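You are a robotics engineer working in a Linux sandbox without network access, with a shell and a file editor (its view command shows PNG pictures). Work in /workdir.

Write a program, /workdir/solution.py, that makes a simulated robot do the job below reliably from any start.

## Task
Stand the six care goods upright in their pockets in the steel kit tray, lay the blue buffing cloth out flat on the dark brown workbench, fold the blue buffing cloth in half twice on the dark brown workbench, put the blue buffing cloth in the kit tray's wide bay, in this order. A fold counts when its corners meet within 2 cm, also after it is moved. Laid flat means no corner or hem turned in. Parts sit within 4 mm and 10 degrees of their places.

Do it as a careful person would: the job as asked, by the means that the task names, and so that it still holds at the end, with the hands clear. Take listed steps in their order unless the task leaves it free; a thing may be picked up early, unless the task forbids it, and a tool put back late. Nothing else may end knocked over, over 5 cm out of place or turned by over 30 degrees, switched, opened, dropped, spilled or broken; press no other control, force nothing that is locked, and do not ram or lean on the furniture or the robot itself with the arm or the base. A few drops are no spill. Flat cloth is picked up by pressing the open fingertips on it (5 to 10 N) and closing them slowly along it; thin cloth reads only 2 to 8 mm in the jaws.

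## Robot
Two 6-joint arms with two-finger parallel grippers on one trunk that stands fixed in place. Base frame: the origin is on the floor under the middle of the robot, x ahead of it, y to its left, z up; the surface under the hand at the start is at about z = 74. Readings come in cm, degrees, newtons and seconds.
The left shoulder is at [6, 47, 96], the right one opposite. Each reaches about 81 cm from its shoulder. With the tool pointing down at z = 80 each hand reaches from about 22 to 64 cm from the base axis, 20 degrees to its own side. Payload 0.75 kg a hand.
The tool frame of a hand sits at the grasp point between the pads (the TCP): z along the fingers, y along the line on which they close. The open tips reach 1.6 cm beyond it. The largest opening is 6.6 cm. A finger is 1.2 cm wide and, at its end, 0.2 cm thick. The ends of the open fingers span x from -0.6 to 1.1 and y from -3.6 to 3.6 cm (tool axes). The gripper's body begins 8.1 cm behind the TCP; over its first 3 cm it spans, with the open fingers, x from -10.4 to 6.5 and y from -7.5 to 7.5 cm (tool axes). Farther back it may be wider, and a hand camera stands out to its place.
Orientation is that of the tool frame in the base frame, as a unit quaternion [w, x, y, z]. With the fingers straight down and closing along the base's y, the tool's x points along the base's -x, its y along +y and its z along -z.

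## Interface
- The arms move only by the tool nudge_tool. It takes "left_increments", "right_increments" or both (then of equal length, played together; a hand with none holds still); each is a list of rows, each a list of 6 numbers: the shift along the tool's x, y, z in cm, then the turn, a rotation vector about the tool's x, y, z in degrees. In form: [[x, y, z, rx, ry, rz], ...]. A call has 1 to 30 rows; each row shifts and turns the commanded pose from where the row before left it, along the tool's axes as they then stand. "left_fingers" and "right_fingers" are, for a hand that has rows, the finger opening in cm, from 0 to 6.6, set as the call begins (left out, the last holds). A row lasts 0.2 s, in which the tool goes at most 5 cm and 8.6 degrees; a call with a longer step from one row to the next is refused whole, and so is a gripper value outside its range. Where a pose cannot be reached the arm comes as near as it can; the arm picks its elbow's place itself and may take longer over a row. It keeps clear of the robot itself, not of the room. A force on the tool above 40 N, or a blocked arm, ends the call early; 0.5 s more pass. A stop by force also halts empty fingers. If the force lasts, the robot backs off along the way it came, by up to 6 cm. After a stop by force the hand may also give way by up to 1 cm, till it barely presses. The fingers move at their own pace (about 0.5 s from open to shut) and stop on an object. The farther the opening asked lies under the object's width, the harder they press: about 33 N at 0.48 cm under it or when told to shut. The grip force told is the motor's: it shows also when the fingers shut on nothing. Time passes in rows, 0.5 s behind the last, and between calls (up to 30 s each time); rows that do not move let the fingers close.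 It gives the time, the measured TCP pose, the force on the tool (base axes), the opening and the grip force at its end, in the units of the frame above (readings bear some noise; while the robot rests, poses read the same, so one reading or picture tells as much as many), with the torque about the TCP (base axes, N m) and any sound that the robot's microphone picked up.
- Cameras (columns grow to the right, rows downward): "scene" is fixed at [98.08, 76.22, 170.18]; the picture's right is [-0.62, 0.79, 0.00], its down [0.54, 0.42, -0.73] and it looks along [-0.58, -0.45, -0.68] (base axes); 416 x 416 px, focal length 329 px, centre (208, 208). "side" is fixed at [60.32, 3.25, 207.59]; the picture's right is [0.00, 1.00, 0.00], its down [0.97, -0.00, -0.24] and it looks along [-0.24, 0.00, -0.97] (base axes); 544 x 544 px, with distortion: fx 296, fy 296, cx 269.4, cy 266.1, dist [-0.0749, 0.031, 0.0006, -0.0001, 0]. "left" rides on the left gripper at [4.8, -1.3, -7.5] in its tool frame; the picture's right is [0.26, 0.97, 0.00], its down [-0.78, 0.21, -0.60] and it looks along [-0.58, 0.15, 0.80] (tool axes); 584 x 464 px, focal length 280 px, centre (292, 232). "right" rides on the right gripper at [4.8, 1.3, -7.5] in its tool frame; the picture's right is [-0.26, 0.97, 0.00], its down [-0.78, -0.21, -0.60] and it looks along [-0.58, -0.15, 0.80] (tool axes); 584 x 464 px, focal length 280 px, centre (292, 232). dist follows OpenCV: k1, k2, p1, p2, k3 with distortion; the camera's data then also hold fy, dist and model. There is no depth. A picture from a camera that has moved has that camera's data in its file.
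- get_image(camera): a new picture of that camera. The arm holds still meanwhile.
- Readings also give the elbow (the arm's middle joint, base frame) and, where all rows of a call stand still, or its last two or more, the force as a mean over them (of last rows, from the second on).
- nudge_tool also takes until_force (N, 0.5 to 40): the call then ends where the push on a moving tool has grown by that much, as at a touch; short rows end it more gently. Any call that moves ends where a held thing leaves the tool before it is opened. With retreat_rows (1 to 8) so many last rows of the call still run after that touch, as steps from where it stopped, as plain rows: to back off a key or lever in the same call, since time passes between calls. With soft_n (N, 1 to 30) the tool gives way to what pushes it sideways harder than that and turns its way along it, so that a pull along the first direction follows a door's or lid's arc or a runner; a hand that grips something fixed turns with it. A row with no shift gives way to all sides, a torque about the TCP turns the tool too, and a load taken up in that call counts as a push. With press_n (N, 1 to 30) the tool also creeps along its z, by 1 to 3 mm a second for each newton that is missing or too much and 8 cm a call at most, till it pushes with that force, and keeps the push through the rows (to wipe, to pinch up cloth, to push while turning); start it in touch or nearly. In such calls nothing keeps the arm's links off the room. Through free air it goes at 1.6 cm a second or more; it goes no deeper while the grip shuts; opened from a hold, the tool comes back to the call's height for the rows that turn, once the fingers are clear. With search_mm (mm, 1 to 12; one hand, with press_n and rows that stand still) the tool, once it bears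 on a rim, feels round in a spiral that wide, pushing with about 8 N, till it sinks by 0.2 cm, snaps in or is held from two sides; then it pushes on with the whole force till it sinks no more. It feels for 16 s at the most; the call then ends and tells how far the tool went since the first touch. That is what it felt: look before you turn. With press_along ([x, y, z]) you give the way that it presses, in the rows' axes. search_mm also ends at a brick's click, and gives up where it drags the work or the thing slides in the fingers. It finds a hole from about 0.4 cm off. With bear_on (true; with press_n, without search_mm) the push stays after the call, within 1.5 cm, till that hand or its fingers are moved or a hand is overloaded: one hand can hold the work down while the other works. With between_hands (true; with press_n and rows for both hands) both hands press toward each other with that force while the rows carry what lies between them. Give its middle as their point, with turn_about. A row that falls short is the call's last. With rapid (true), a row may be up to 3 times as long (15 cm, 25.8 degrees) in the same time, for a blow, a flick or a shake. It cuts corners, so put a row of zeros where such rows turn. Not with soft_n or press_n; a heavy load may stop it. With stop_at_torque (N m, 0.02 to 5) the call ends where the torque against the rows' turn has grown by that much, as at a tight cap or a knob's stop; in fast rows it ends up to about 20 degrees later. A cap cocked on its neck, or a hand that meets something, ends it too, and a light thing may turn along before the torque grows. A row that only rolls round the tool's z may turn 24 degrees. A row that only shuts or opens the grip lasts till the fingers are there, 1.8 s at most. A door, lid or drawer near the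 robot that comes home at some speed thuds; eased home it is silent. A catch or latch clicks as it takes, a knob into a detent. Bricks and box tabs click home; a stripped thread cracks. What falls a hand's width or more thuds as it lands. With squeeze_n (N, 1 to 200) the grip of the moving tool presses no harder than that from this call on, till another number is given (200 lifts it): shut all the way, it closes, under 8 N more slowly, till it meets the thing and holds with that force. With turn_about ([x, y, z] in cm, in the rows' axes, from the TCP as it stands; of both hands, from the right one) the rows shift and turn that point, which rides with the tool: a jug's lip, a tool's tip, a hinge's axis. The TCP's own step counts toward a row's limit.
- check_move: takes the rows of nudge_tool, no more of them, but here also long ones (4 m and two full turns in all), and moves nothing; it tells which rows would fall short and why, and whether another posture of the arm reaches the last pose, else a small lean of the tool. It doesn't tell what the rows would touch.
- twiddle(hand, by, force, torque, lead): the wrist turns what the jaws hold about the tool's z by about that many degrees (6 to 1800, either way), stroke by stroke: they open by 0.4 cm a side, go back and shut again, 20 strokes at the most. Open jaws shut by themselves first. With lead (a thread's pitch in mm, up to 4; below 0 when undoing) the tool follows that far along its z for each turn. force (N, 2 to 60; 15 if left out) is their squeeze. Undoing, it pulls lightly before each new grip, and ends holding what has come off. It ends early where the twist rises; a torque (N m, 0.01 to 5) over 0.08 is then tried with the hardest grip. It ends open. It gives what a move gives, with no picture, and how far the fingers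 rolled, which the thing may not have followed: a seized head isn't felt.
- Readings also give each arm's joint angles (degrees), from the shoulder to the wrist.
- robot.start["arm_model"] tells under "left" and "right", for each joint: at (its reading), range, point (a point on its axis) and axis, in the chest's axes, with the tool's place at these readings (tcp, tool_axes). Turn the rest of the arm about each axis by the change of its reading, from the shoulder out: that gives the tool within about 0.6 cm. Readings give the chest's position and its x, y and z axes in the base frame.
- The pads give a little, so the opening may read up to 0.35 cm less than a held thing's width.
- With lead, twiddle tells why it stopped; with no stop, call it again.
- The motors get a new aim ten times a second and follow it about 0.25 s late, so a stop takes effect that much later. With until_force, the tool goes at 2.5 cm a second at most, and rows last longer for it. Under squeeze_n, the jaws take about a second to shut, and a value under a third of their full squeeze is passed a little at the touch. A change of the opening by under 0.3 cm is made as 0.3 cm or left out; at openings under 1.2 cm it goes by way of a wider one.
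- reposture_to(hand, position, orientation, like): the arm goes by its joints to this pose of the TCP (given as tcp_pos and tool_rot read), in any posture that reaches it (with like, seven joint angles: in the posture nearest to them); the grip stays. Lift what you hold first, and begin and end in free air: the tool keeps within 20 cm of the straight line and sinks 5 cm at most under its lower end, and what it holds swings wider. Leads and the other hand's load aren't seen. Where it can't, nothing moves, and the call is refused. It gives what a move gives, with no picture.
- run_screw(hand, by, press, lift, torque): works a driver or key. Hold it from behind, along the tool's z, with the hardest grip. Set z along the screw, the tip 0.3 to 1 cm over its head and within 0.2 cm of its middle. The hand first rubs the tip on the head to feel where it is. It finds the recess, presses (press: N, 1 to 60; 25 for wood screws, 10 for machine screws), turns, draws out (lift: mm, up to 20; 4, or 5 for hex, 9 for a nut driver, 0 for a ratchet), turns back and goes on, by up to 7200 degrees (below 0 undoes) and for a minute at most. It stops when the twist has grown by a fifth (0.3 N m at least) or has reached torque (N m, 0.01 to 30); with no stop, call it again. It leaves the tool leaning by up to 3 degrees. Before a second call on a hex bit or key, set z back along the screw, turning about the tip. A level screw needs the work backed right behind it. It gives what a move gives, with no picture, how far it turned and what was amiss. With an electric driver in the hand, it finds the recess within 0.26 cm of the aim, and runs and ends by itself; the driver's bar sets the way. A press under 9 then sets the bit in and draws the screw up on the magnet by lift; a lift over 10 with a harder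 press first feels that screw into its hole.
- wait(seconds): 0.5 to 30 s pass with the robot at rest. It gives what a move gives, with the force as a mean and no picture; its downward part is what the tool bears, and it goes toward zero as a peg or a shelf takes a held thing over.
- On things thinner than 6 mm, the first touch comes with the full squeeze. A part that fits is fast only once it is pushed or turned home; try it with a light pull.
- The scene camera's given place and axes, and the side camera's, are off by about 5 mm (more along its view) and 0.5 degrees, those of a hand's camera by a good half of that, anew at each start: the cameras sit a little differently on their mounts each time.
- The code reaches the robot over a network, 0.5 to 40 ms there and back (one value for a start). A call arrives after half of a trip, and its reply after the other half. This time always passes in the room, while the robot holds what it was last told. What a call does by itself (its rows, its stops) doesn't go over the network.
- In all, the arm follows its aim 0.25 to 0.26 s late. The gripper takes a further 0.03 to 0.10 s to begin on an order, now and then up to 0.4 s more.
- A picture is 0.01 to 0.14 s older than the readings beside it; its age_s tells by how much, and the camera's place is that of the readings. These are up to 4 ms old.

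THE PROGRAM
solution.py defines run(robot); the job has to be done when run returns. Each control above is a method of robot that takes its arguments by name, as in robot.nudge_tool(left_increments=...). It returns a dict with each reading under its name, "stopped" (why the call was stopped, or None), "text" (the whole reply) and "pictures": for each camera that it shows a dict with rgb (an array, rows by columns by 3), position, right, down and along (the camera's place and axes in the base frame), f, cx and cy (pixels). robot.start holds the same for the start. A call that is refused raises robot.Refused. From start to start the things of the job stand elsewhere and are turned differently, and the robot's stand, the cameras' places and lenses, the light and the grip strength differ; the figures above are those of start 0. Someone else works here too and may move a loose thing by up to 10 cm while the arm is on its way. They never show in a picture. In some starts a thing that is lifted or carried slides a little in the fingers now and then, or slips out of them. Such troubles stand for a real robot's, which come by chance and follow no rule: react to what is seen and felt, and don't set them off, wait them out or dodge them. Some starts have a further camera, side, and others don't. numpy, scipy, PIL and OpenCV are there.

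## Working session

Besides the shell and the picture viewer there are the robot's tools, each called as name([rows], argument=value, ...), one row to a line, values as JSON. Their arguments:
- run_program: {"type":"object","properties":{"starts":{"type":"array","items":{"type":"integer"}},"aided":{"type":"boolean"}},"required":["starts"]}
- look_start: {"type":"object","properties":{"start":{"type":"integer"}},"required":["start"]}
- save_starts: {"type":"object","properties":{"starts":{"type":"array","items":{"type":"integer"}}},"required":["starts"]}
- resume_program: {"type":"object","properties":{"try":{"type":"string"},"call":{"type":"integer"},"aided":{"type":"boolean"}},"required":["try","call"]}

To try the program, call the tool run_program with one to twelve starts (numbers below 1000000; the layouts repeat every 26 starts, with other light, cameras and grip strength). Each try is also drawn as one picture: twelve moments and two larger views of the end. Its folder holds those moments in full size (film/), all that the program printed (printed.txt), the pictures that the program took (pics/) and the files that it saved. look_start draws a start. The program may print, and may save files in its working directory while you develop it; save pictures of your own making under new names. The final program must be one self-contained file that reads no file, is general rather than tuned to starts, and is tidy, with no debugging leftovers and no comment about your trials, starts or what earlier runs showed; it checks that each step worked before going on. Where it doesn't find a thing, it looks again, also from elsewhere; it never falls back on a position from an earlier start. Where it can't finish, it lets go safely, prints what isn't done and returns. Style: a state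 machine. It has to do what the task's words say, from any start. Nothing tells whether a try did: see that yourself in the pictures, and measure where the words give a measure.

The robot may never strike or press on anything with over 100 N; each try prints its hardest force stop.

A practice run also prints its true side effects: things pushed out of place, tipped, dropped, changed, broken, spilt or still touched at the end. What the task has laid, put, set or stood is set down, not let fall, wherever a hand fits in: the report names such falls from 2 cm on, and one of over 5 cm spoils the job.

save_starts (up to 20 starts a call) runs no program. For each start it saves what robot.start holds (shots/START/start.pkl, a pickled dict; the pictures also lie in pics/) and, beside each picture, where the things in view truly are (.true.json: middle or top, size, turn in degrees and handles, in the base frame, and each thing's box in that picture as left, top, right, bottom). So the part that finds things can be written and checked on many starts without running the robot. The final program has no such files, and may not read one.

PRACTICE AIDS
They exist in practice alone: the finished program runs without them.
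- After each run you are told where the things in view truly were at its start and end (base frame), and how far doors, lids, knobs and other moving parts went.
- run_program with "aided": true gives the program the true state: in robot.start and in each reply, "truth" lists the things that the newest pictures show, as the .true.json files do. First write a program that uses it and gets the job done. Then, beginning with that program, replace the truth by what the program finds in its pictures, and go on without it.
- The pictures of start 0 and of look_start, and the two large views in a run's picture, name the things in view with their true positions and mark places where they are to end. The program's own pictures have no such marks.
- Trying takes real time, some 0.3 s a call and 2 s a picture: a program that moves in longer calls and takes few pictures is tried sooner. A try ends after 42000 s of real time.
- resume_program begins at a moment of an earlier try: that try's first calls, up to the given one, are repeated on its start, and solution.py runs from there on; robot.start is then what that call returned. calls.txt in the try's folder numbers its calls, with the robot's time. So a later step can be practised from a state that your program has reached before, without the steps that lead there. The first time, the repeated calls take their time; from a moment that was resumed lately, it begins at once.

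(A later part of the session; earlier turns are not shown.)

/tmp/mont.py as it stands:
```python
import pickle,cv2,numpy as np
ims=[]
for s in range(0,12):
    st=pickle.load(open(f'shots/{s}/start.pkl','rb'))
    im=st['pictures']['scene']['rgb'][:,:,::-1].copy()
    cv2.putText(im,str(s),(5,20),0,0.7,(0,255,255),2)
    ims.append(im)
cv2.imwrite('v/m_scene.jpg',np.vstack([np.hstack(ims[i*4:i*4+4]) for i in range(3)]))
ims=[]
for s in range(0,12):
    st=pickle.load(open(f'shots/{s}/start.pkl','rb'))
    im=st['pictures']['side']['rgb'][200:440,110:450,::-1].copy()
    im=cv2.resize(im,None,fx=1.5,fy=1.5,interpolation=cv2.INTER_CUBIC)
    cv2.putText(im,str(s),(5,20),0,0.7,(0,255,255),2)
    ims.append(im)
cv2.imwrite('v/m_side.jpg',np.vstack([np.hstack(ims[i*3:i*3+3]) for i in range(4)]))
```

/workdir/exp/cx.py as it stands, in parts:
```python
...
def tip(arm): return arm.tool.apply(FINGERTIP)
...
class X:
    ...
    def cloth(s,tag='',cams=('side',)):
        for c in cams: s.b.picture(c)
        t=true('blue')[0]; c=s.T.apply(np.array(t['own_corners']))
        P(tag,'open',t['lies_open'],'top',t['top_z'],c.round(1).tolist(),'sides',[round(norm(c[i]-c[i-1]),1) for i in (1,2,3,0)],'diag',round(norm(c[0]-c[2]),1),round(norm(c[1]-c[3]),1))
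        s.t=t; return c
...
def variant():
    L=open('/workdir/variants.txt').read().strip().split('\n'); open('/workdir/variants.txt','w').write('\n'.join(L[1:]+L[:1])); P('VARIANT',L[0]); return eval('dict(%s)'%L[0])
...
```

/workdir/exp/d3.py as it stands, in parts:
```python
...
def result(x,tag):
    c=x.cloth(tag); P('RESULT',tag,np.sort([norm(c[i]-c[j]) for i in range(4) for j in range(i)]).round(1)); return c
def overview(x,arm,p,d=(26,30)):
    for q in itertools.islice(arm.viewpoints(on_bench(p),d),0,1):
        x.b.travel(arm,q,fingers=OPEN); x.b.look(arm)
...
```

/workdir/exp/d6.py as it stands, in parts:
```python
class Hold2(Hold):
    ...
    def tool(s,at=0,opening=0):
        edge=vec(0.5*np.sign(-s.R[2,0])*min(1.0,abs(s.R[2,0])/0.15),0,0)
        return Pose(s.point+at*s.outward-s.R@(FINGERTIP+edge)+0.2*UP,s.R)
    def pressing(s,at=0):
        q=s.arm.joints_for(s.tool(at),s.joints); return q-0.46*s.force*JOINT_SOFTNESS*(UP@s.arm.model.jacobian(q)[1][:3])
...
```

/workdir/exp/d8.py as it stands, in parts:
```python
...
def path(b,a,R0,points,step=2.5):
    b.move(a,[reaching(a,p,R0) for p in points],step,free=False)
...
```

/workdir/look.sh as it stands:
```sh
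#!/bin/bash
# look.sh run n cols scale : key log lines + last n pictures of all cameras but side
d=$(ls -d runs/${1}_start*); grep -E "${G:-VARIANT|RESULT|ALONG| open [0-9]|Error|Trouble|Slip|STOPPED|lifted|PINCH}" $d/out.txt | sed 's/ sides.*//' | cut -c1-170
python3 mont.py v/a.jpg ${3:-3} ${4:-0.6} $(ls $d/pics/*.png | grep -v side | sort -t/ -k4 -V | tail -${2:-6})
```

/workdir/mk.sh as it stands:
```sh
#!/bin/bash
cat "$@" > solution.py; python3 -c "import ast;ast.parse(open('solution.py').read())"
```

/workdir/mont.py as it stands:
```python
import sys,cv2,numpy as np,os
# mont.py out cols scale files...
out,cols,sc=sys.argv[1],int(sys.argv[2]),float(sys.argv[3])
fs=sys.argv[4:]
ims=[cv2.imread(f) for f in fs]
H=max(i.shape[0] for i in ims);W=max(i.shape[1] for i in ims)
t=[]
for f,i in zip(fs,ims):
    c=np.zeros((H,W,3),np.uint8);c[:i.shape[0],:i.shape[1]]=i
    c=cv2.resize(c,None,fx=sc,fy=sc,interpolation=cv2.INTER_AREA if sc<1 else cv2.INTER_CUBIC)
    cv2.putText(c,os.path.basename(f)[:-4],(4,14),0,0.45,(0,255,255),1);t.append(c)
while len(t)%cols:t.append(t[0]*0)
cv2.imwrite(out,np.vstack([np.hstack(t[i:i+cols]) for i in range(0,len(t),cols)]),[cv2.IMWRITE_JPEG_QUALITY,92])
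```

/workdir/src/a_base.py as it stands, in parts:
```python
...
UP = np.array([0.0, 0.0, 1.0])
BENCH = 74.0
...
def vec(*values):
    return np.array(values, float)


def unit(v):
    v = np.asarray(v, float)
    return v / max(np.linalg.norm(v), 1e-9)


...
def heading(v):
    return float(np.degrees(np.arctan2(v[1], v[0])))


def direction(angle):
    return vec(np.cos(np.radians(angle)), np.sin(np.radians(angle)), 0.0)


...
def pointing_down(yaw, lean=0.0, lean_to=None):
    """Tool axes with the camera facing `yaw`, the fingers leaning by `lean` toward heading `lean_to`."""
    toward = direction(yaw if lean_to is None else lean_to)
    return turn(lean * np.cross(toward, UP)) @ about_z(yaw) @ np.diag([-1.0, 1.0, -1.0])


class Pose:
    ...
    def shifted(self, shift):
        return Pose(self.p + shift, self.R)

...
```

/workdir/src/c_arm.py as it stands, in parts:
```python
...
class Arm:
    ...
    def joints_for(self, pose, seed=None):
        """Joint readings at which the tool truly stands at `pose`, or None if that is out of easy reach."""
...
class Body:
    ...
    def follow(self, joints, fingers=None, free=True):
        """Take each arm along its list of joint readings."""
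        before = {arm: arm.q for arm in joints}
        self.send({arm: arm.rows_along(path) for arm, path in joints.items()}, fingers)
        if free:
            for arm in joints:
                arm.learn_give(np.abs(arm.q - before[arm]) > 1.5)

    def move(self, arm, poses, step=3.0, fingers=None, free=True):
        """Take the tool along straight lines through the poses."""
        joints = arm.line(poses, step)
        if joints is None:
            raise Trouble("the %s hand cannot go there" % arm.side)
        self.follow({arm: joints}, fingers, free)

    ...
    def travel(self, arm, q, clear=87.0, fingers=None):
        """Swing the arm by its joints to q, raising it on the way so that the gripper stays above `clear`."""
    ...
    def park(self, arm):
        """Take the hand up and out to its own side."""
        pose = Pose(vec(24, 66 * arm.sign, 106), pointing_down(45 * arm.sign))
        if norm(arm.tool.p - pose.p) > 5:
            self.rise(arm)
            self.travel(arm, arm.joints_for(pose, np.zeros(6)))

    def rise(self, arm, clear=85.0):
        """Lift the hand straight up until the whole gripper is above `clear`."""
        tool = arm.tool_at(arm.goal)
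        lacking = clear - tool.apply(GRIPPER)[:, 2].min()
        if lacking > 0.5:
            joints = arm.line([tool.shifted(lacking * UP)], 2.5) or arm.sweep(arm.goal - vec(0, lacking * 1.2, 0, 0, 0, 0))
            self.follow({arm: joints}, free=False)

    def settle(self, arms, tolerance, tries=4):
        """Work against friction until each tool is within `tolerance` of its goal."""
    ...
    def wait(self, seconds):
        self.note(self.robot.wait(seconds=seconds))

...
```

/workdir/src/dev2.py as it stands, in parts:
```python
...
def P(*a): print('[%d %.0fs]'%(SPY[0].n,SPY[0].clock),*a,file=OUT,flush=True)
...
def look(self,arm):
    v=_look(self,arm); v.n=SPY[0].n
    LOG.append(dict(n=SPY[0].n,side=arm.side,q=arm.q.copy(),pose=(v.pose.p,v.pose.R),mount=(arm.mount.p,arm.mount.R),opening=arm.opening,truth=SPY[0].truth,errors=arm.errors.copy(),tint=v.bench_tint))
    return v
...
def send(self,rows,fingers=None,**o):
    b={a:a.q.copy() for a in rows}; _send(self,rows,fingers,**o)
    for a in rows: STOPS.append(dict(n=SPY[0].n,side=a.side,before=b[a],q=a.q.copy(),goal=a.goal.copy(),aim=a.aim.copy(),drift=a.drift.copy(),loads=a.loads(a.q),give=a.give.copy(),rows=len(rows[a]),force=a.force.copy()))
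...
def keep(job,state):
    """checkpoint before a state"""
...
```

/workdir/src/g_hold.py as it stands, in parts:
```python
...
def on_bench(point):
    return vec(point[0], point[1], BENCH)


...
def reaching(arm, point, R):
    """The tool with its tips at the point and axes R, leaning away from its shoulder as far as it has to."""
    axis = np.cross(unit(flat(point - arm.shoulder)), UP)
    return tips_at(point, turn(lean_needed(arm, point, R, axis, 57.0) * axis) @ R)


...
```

```bash
cd /workdir && G='.' ./look.sh 074 5 3 0.9 | tail -12
```

```text
[277 447s] REVIVED /workdir/runs/014_start1/ck_277.pkl 13.82 finish
[348 449s] gauge [-0.36 -0.27  0.  ]
[348 449s] VARIANT off=-0.4
[350 454s] strip open 0.51 top 75.6 [[46.6, -23.5, 74.1], [46.0, -23.6, 74.1], [43.5, 15.9, 74.6], [44.1, 15.7, 74.5]]
[357 464s] PINCH 6.6 6 F 10.9 [ 0.  -0.1 -0.1] [-0.  -0.2  0.6] shut 0.29 lifted 0.29 33.4
[358 464s] lifted open 0.44 top 78.7 [[47.2, -20.0, 74.1], [46.2, -21.2, 74.3], [44.0, 13.5, 74.6], [44.6, 13.3, 74.5]]
[361 465s] 8 open 0.38 top 83.5 [[47.4, -16.6, 74.1], [46.5, -17.9, 74.3], [44.1, 10.9, 74.6], [44.7, 10.7, 74.5]]
[364 466s] 14 open 0.24 top 89.4 [[47.2, -9.6, 74.1], [46.4, -11.6, 74.5], [44.4, 5.5, 74.5], [44.9, 5.3, 74.4]]
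[367 469s] hang open 0.07 top 101.5 [[47.3, -5.1, 83.9], [45.6, -5.5, 81.3], [46.2, -2.3, 81.7], [46.3, -2.2, 81.8]]
[367 469s] [39.05 -4.03 99.84]
[369 472s] view [38. 16. 98.] [  24.98    6.33  114.94   65.62   52.5  -106.89]
[377 485s] real 96.23089814186096
```

View /workdir/v/a.jpg

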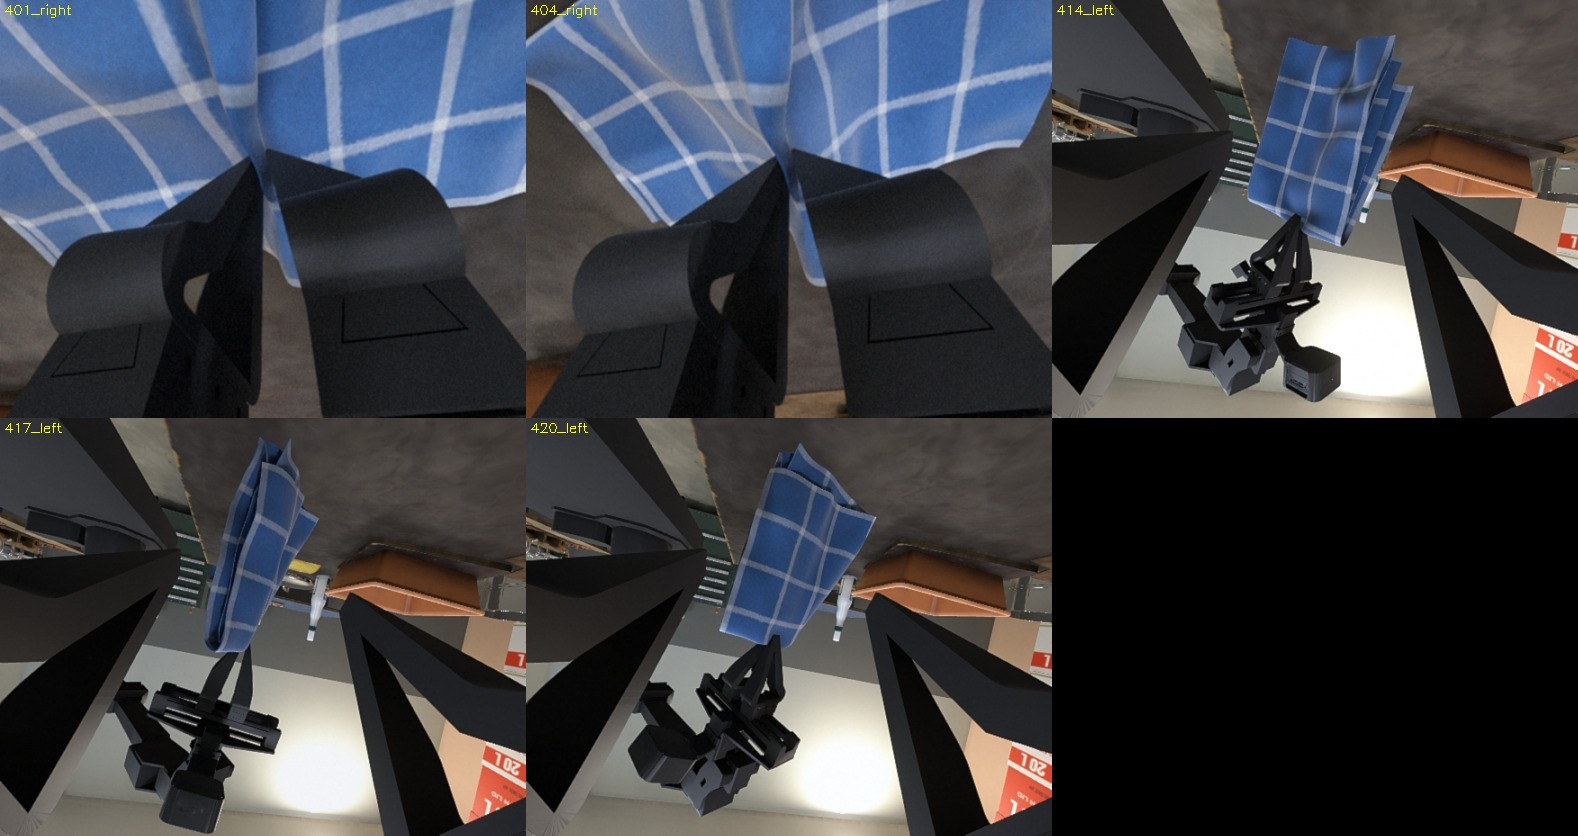

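```bash
cd /workdir && python3 - <<'EOF'
import cv2,numpy as np
o=[]
for f,x0,x1 in (('414',190,420),('417',180,400),('420',190,420)):
    im=cv2.imread('runs/074_start1/pics/%s_left.png'%f)[10:300,x0:x1][::-1,::-1]
    im=(255*(im/255.)**0.7).astype(np.uint8); o.append(cv2.resize(im,None,fx=2.3,fy=2.3,interpolation=cv2.INTER_CUBIC))
cv2.imwrite('v/a.jpg',np.hstack(o))
EOF
```

```text
(no output)
```

View /workdir/v/a.jpg

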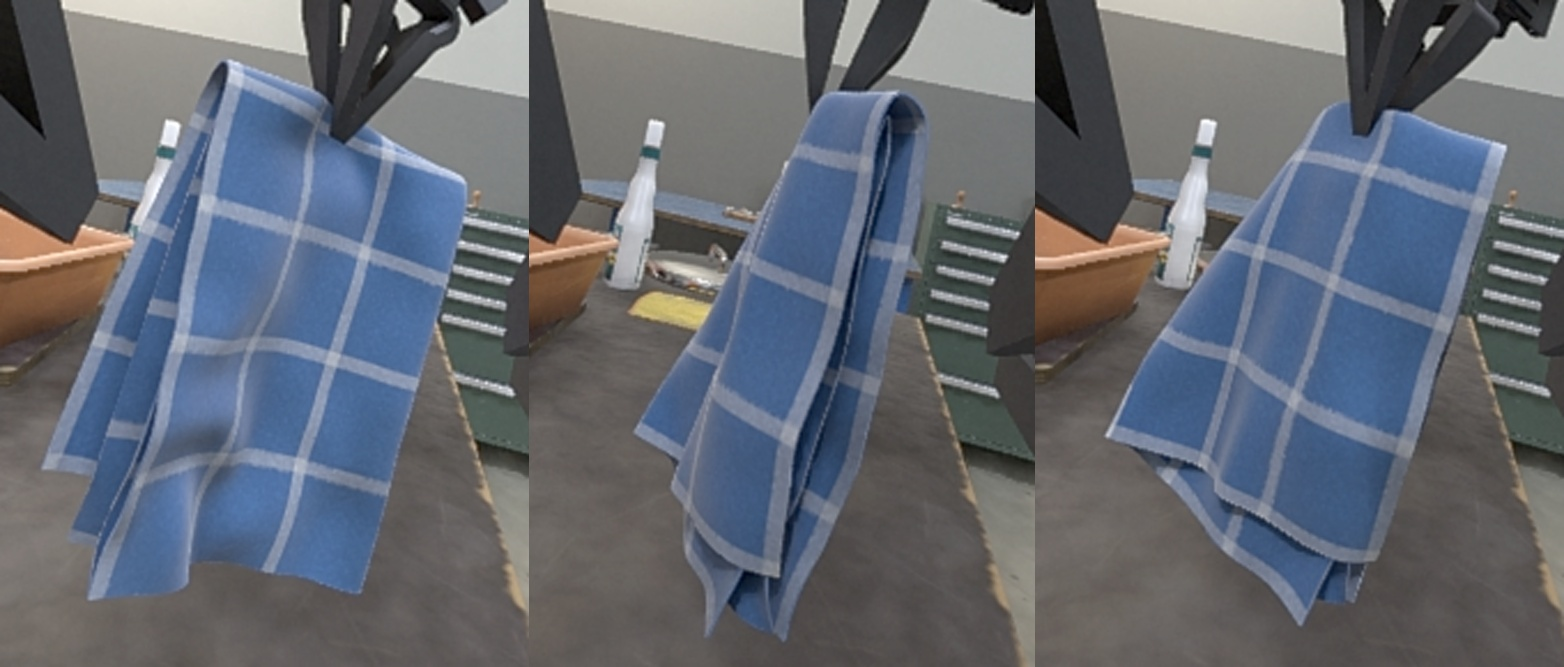

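```bash
cd /workdir; ls runs/070_start1/*.pkl; tail -2 runs/070_start1/calls.txt | cut -c1-100; cat > exp/f3.py <<'EOF'
def experiment(job):
    x=X(job); L,R=x.L,x.R; b=x.b; k=variant(); w=job.world
    c=x.cloth('flap')+vec(0,0.3,0); t=direction(k.get('psi',-14)); n=np.cross(t,UP); B=on_bench((c[0]+c[3])/2); E=on_bench((c[1]+c[2])/2)
    b.park(L); a=R; p=B+((E-B)@t-2.5)*t+k.get('across',8)*n; R0=pointing_down(heading(t)+k.get('f',0),0); z=k.get('z',1.0)
    b.rise(a,82); b.travel(a,a.joints_for(reaching(a,p+6*UP,R0),np.zeros(6)),80,k.get('o',6.6))
    b.move(a,[reaching(a,p+z*UP,R0)],1.5); b.settle([a],0.15); b.look(a)
    for s,up in ((3,0),(6,0.3),(9,1.0)):
        b.move(a,[reaching(a,p+s*t+(z+up)*UP,R0)],0.8,free=False); P(tip(a)); c=x.cloth('swept'); b.look(a)
    b.rise(a,84); c=result(x,'two'); P('ALONG',((c-B)@t).round(1),'ACROSS',((c-B)@n).round(1)); overview(x,R,B-7*t+9*n,(26,30,34))
EOF
./mk.sh src/[a-h]_*.py src/dev2.py exp/cx.py exp/d3.py exp/d6.py exp/d8.py exp/f3.py; printf 'z=1.0\n' > variants.txt
```

```text
runs/070_start1/ck_386.pkl
runs/070_start1/log.pkl
385 524.6 s nudge_tool
386 524.6 s get_image
```

resume_program(try="070_start1", call=386, aided=true)

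```text
start 1: the program ran to its end; ended at 546 s after 19 calls; force stops 0; side effects: none; picture: runs/075_start1/film.png
truly, at the start (base frame, cm): steel kit tray middle [37.1, 32.0, 75.4], turned -91.0 degrees; polish bottle middle [59.5, 35.2, 78.4], turned -171.0 degrees; wax jar middle [62.9, 8.6, 76.0], turned -174.0 degrees; buffing bar middle [72.6, 32.4, 77.1], turned -46.0 degrees; buffing bar middle [60.2, 19.6, 77.1], turned 83.0 degrees; scouring block middle [75.7, 38.5, 76.3], turned 22.0 degrees; hand brush middle [60.2, 27.6, 76.5], turned -128.0 degrees; blue buffing cloth middle [47.2, -7.3, 76.7], its own corners [[48.4, -13.6, 74.2], [57.3, -13.3, 74.1], [50.3, -12.5, 79.3], [38.9, 1.7, 74.1]], 17% lying open; dark brown workbench top [60.0, -30.5, 74.0], turned -90.0 degrees; kit tray's wide bay top [37.0, 28.5, 74.4], turned -91.0 degrees
truly, at the end (base frame, cm): steel kit tray middle [37.2, 31.9, 75.4], turned -92.0 degrees; polish bottle middle [28.0, 41.8, 78.8], turned -169.0 degrees; wax jar middle [33.4, 41.6, 76.4], turned -125.0 degrees; buffing bar middle [38.8, 43.3, 77.5], turned -92.0 degrees; buffing bar middle [38.7, 39.5, 77.5], turned 89.0 degrees; scouring block middle [42.9, 41.4, 76.7], turned 88.0 degrees; hand brush middle [47.3, 41.2, 76.9], turned -92.0 degrees; blue buffing cloth middle [42.1, -9.9, 74.7], its own corners [[47.9, -1.4, 74.2], [45.2, -0.4, 74.9], [48.7, -2.1, 76.1], [47.2, -1.3, 74.3]], 24% lying open; dark brown workbench top [60.0, -30.5, 74.0], turned -90.0 degrees; kit tray's wide bay top [37.1, 28.4, 74.4], turned -92.0 degrees
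```

```bash
cd /workdir && G='.' ./look.sh 075 5 5 0.5 | tail -12
```

```text
[387 525s] VARIANT z=1.0
[388 525s] flap open 0.22 top 78.4 [[47.5, -1.7, 74.2], [43.2, -0.5, 74.8], [43.1, -2.1, 75.1], [46.8, -1.6, 74.3]]
[393 539s] [41.82 -8.2  75.06]
[394 539s] swept open 0.22 top 78.4 [[47.5, -1.7, 74.2], [43.4, -0.5, 74.7], [42.9, -2.9, 76.0], [46.8, -1.6, 74.3]]
[396 541s] [44.89 -9.02 75.35]
[397 541s] swept open 0.23 top 78.2 [[47.5, -1.7, 74.2], [44.8, -0.7, 75.2], [46.1, -4.0, 77.5], [46.8, -1.6, 74.3]]
[399 542s] [47.79 -9.75 76.08]
[400 542s] swept open 0.24 top 78.6 [[47.5, -1.7, 74.2], [44.8, -0.7, 74.8], [51.1, -4.9, 78.6], [46.8, -1.6, 74.3]]
[403 544s] two open 0.24 top 78.2 [[47.5, -1.7, 74.2], [44.8, -0.7, 74.9], [48.3, -2.4, 76.0], [46.8, -1.6, 74.3]]
[403 544s] RESULT two [0.7 2.1 2.3 2.4 3.  4. ]
[403 544s] ALONG [ 0.4 -2.4  1.4 -0.3] ACROSS [ 0.3 -0.1  0.7  0.3]
[405 546s] real 164.72616314888
```

View /workdir/v/a.jpg

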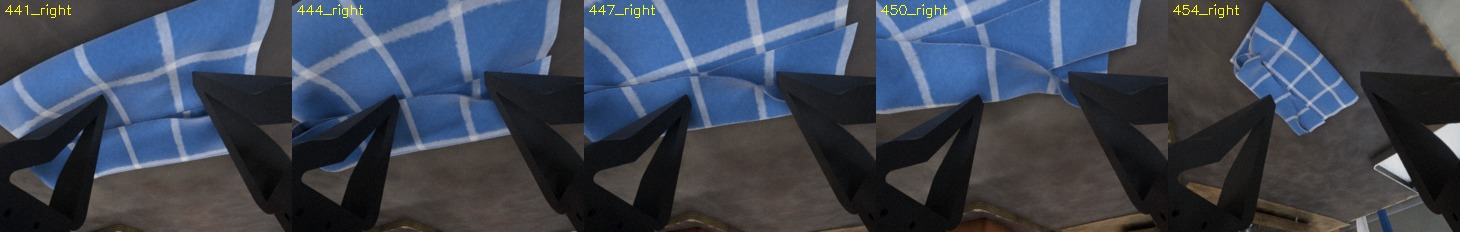

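```bash
cd /workdir; cat > exp/f4.py <<'EOF'
def ridge(x,h,k):
    b=x.b; a=h.arm; still={a:[[0.0]*6]}; up=k.get('up',0.9)
    b.move(a,[h.tool().shifted(3*UP),h.tool().shifted(1.2*UP)],2.5,h.spread); b.settle([a],0.2); c0=x.cloth('c0')
    for i,o1 in enumerate(k.get('os',(2.6,2.6))):
        if i: b.send(still,h.spread)
        b.follow({a:list(np.linspace(a.goal,h.pressing(),5)[1:])},free=False); F=a.force[2]
        b.send(still,o1,squeeze_n=200); b.move(a,[h.tool().shifted(up*UP)],1.0,free=False); c=x.cloth('g'); P('PINCH gather',F,(c-c0)[:,1].round(1),x.t['top_z'])
    b.look(a); b.send(still,0.0,squeeze_n=k.get('sq',200)); c=x.cloth('g'); P('PINCH shut',a.opening,(c-c0)[:,1].round(1),x.t['top_z'])
    b.move(a,[h.tool().shifted(3*UP)],1.0,0.0,free=False); b.look(a)
def experiment(job):
    x=X(job); L,R=x.L,x.R; b=x.b; k=variant(); b.park(L)
    c=x.cloth('strip')+vec(0,0.3,0); A,B=on_bench((c[0]+c[1])/2),on_bench((c[2]+c[3])/2); v=unit(B-A); u=np.cross(v,UP)
    M=(A+B)/2-k.get('inset',6)*u+k.get('off',-0.3)*v; h=Hold2(R,M,heading(u),None,k.get('tilt',0),k.get('o',6.6),k.get('F',6))
    b.rise(R,80); b.travel(R,R.joints_for(h.tool().shifted(5*UP),h.joints),79,h.spread)
    ridge(x,h,k)
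    path(b,R,h.upright,[M+10*UP,M+22*UP]); b.wait(1.0); c=x.cloth('hang'); P('ALONG z',(c[:,2]-c[:,2].min()).round(1)); b.look(R)
    hang=22-(c[:,2].min()-BENCH)-0.5; d=-v; S=M+6*v; run=k.get('run',hang+2); low=k.get('low',1.2)
    path(b,R,h.upright,[S+22*UP,S+hang*UP+0.7*d],1.5)
    path(b,R,h.upright,[S+f*run*d+((1-f)*hang+f*low)*UP for f in (0.25,0.5,0.75,1)],1.8); result(x,'down')
    b.send({R:[[0.0]*6]},4.0,squeeze_n=200); E=S+run*d; b.look(R); path(b,R,h.upright,[E+4*UP+2*d,E+12*UP+6*d],1.5); c=result(x,'two'); P('ALONG',((c-c.mean(0))@v).round(1),'ACROSS',((c-c.mean(0))@u).round(1),'top',x.t['top_z']); overview(x,R,E-7*d,(26,30,34)); keep(job,'quarter')
EOF
./mk.sh src/[a-h]_*.py src/dev2.py exp/cx.py exp/d3.py exp/d6.py exp/d8.py exp/f4.py; printf 'os=(2.6,2.6)\nos=(2.6,2.6,2.6)\n' > variants.txt
```

```text
(no output)
```

resume_program(try="026_start1", call=345, aided=true)

```text
start 1: the program ran to its end; ended at 489 s after 35 calls; force stops 0; side effects: none; picture: runs/076_start1/film.png
truly, at the start (base frame, cm): steel kit tray middle [37.1, 32.0, 75.4], turned -91.0 degrees; polish bottle middle [59.5, 35.2, 78.4], turned -171.0 degrees; wax jar middle [62.9, 8.6, 76.0], turned -174.0 degrees; buffing bar middle [72.6, 32.4, 77.1], turned -46.0 degrees; buffing bar middle [60.2, 19.6, 77.1], turned 83.0 degrees; scouring block middle [75.7, 38.5, 76.3], turned 22.0 degrees; hand brush middle [60.2, 27.6, 76.5], turned -128.0 degrees; blue buffing cloth middle [47.2, -7.3, 76.7], its own corners [[48.4, -13.6, 74.2], [57.3, -13.3, 74.1], [50.3, -12.5, 79.3], [38.9, 1.7, 74.1]], 17% lying open; dark brown workbench top [60.0, -30.5, 74.0], turned -90.0 degrees; kit tray's wide bay top [37.0, 28.5, 74.4], turned -91.0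 degrees
truly, at the end (base frame, cm): steel kit tray middle [37.2, 31.9, 75.4], turned -92.0 degrees; polish bottle middle [28.0, 41.8, 78.8], turned -169.0 degrees; wax jar middle [33.4, 41.6, 76.4], turned -125.0 degrees; buffing bar middle [38.8, 43.3, 77.5], turned -92.0 degrees; buffing bar middle [38.7, 39.5, 77.5], turned 89.0 degrees; scouring block middle [42.9, 41.4, 76.7], turned 88.0 degrees; hand brush middle [47.3, 41.2, 76.9], turned -92.0 degrees; blue buffing cloth middle [39.0, -11.6, 75.3], its own corners [[45.6, -7.0, 74.1], [41.3, -11.0, 74.1], [31.0, 2.4, 74.8], [46.1, -5.4, 74.1]], 29% lying open; dark brown workbench top [60.0, -30.5, 74.0], turned -90.0 degrees; kit tray's wide bay top [37.1, 28.4, 74.4], turned -92.0 degrees; washer middle [70.8, -34.7, 76.0], turned -90.0 degrees; sleeve nut middle [72.8, -32.5, 76.3], turned 36.0 degrees; sleeve nut middle [74.6, -31.7, 76.4], turned -83.0 degrees; washer middle [73.0, -36.3, 76.8], turned -90.0 degrees; wide washer middle [72.2, -39.5, 76.6], turned -88.0 degrees
```

resume_program(try="026_start1", call=345, aided=true)

```text
start 1: the program ran to its end; ended at 488 s after 40 calls; force stops 0; side effects: none; picture: runs/077_start1/film.png
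truly, at the start (base frame, cm): steel kit tray middle [37.1, 32.0, 75.4], turned -91.0 degrees; polish bottle middle [59.5, 35.2, 78.4], turned -171.0 degrees; wax jar middle [62.9, 8.6, 76.0], turned -174.0 degrees; buffing bar middle [72.6, 32.4, 77.1], turned -46.0 degrees; buffing bar middle [60.2, 19.6, 77.1], turned 83.0 degrees; scouring block middle [75.7, 38.5, 76.3], turned 22.0 degrees; hand brush middle [60.2, 27.6, 76.5], turned -128.0 degrees; blue buffing cloth middle [47.2, -7.3, 76.7], its own corners [[48.4, -13.6, 74.2], [57.3, -13.3, 74.1], [50.3, -12.5, 79.3], [38.9, 1.7, 74.1]], 17% lying open; dark brown workbench top [60.0, -30.5, 74.0], turned -90.0 degrees; kit tray's wide bay top [37.0, 28.5, 74.4], turned -91.0 degrees
truly, at the end (base frame, cm): steel kit tray middle [37.2, 31.9, 75.4], turned -92.0 degrees; polish bottle middle [28.0, 41.8, 78.8], turned -169.0 degrees; wax jar middle [33.4, 41.6, 76.4], turned -125.0 degrees; buffing bar middle [38.8, 43.3, 77.5], turned -92.0 degrees; buffing bar middle [38.7, 39.5, 77.5], turned 89.0 degrees; scouring block middle [42.9, 41.4, 76.7], turned 88.0 degrees; hand brush middle [47.3, 41.2, 76.9], turned -92.0 degrees; blue buffing cloth middle [39.9, -9.5, 75.0], its own corners [[48.2, -3.2, 74.3], [44.7, -2.9, 74.5], [45.8, 0.2, 74.8], [45.8, 0.4, 74.9]], 26% lying open; dark brown workbench top [60.0, -30.5, 74.0], turned -90.0 degrees; kit tray's wide bay top [37.1, 28.4, 74.4], turned -92.0 degrees; washer middle [70.8, -34.7, 76.0], turned -90.0 degrees
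```

```bash
cd /workdir && export G='VARIANT|ALONG|PINCH|RESULT two|Error|Trouble|Slip|STOPPED'; for r in 076 077; do ./look.sh $r; done; python3 mont.py v/a.jpg 5 0.5 $(for r in 076 077; do ls runs/${r}_start1/pics/*_right.png | sort -V | tail -5 ; done)
```

```text
[348 449s] VARIANT os=(2.6,2.6)
[357 462s] PINCH gather 8.6 [ 2.3  2.3 -2.1 -2. ] 76.2
[362 468s] PINCH gather 11.1 [ 3.9  3.8 -4.3 -4.3] 77.7
[365 469s] PINCH shut 0.62 [ 5.   3.8 -4.1 -4.1] 78.0
[370 473s] ALONG z [6.6 0.  0.4 5.3]
[378 487s] RESULT two [ 1.7  5.9  7.4 16.9 17.  17.4]
[378 487s] ALONG [-2.  -5.8  8.3 -0.5] ACROSS [ 4.5 -0.1 -9.5  5.1] top 77.6
[348 449s] VARIANT os=(2.6,2.6,2.6)
[357 462s] PINCH gather 6.3 [ 2.2  2.2 -1.9 -1.9] 76.3
[362 466s] PINCH gather 5.1 [ 4.1  4.1 -3.8 -3.8] 77.7
[367 471s] PINCH gather 6.2 [ 5.7  5.3 -5.5 -5.5] 78.9
[370 472s] PINCH shut 1.09 [ 5.7  5.3 -5.3 -5.3] 79.0
[375 477s] ALONG z [1.1 0.  0.6 0.8]
[383 486s] RESULT two [0.2 3.3 3.5 3.5 4.2 4.4]
[383 486s] ALONG [-2.  -1.4  1.6  1.8] ACROSS [ 2.  -1.5 -0.2 -0.2] top 77.2
```

View /workdir/v/a.jpg

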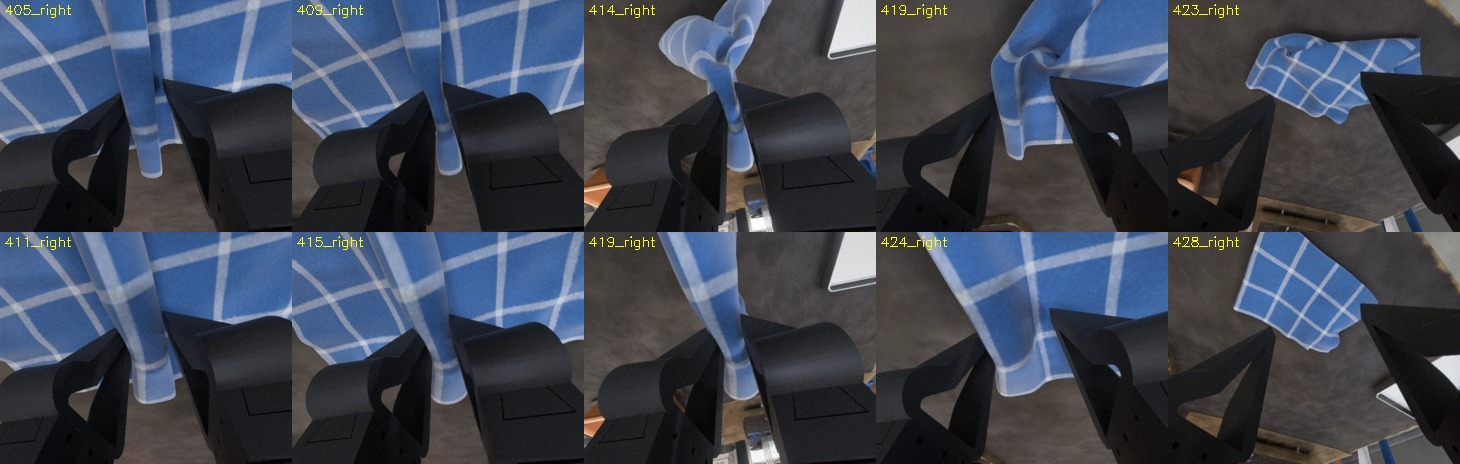

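```bash
cd /workdir && ls && wc -l src/*.py exp/*.py && cat exp/f4.py && cat variants.txt
```

```text
an.py
bak
ck
exp
fit1.pkl
fit1.py
fit2.pkl
fit2.py
fit3.py
fit4.py
lay.py
look.sh
mk.sh
mkstate.py
mont.py
off.py
pdiag.py
pics
plan_test.py
runs
shots
show.sh
sidecrop.py
sm.sh
solution.py
src
start0
t.py
t1.py
t2.py
two.py
v
variants.txt
z.py
   181 src/a_base.py
   192 src/b_cam.py
   367 src/c_arm.py
   289 src/d_tray.py
    36 src/dev.py
    86 src/dev2.py
   224 src/e_goods.py
   315 src/f_plan.py
   219 src/g_hold.py
   382 src/h_job.py
    19 exp/c1.py
    10 exp/c2.py
    25 exp/c3.py
    50 exp/c4.py
    24 exp/c5.py
    84 exp/c6.py
    60 exp/c7.py
    38 exp/c8.py
    62 exp/c9.py
   178 exp/cx.py
    25 exp/d1.py
    55 exp/d2.py
    45 exp/d3.py
    18 exp/d4.py
    34 exp/d5.py
    51 exp/d6.py
    33 exp/d7.py
    23 exp/d8.py
    26 exp/d9.py
    31 exp/e2.py
    29 exp/e3.py
    34 exp/e4.py
    22 exp/e5.py
    49 exp/e6.py
    36 exp/e7.py
    37 exp/e8.py
    37 exp/e9.py
    41 exp/f1.py
    14 exp/f2.py
     9 exp/f3.py
    20 exp/f4.py
     1 exp/g1.py
    20 exp/k1.py
  3531 total
def ridge(x,h,k):
    b=x.b; a=h.arm; still={a:[[0.0]*6]}; up=k.get('up',0.9)
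    b.move(a,[h.tool().shifted(3*UP),h.tool().shifted(1.2*UP)],2.5,h.spread); b.settle([a],0.2); c0=x.cloth('c0')
    for i,o1 in enumerate(k.get('os',(2.6,2.6))):
        if i: b.send(still,h.spread)
        b.follow({a:list(np.linspace(a.goal,h.pressing(),5)[1:])},free=False); F=a.force[2]
        b.send(still,o1,squeeze_n=200); b.move(a,[h.tool().shifted(up*UP)],1.0,free=False); c=x.cloth('g'); P('PINCH gather',F,(c-c0)[:,1].round(1),x.t['top_z'])
    b.look(a); b.send(still,0.0,squeeze_n=k.get('sq',200)); c=x.cloth('g'); P('PINCH shut',a.opening,(c-c0)[:,1].round(1),x.t['top_z'])
    b.move(a,[h.tool().shifted(3*UP)],1.0,0.0,free=False); b.look(a)
def experiment(job):
    x=X(job); L,R=x.L,x.R; b=x.b; k=variant(); b.park(L)
    c=x.cloth('strip')+vec(0,0.3,0); A,B=on_bench((c[0]+c[1])/2),on_bench((c[2]+c[3])/2); v=unit(B-A); u=np.cross(v,UP)
    M=(A+B)/2-k.get('inset',6)*u+k.get('off',-0.3)*v; h=Hold2(R,M,heading(u),None,k.get('tilt',0),k.get('o',6.6),k.get('F',6))
    b.rise(R,80); b.travel(R,R.joints_for(h.tool().shifted(5*UP),h.joints),79,h.spread)
    ridge(x,h,k)
    path(b,R,h.upright,[M+10*UP,M+22*UP]); b.wait(1.0); c=x.cloth('hang'); P('ALONG z',(c[:,2]-c[:,2].min()).round(1)); b.look(R)
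    hang=22-(c[:,2].min()-BENCH)-0.5; d=-v; S=M+6*v; run=k.get('run',hang+2); low=k.get('low',1.2)
    path(b,R,h.upright,[S+22*UP,S+hang*UP+0.7*d],1.5)
    path(b,R,h.upright,[S+f*run*d+((1-f)*hang+f*low)*UP for f in (0.25,0.5,0.75,1)],1.8); result(x,'down')
    b.send({R:[[0.0]*6]},4.0,squeeze_n=200); E=S+run*d; b.look(R); path(b,R,h.upright,[E+4*UP+2*d,E+12*UP+6*d],1.5); c=result(x,'two'); P('ALONG',((c-c.mean(0))@v).round(1),'ACROSS',((c-c.mean(0))@u).round(1),'top',x.t['top_z']); overview(x,R,E-7*d,(26,30,34)); keep(job,'quarter')
os=(2.6,2.6)
os=(2.6,2.6,2.6)
```

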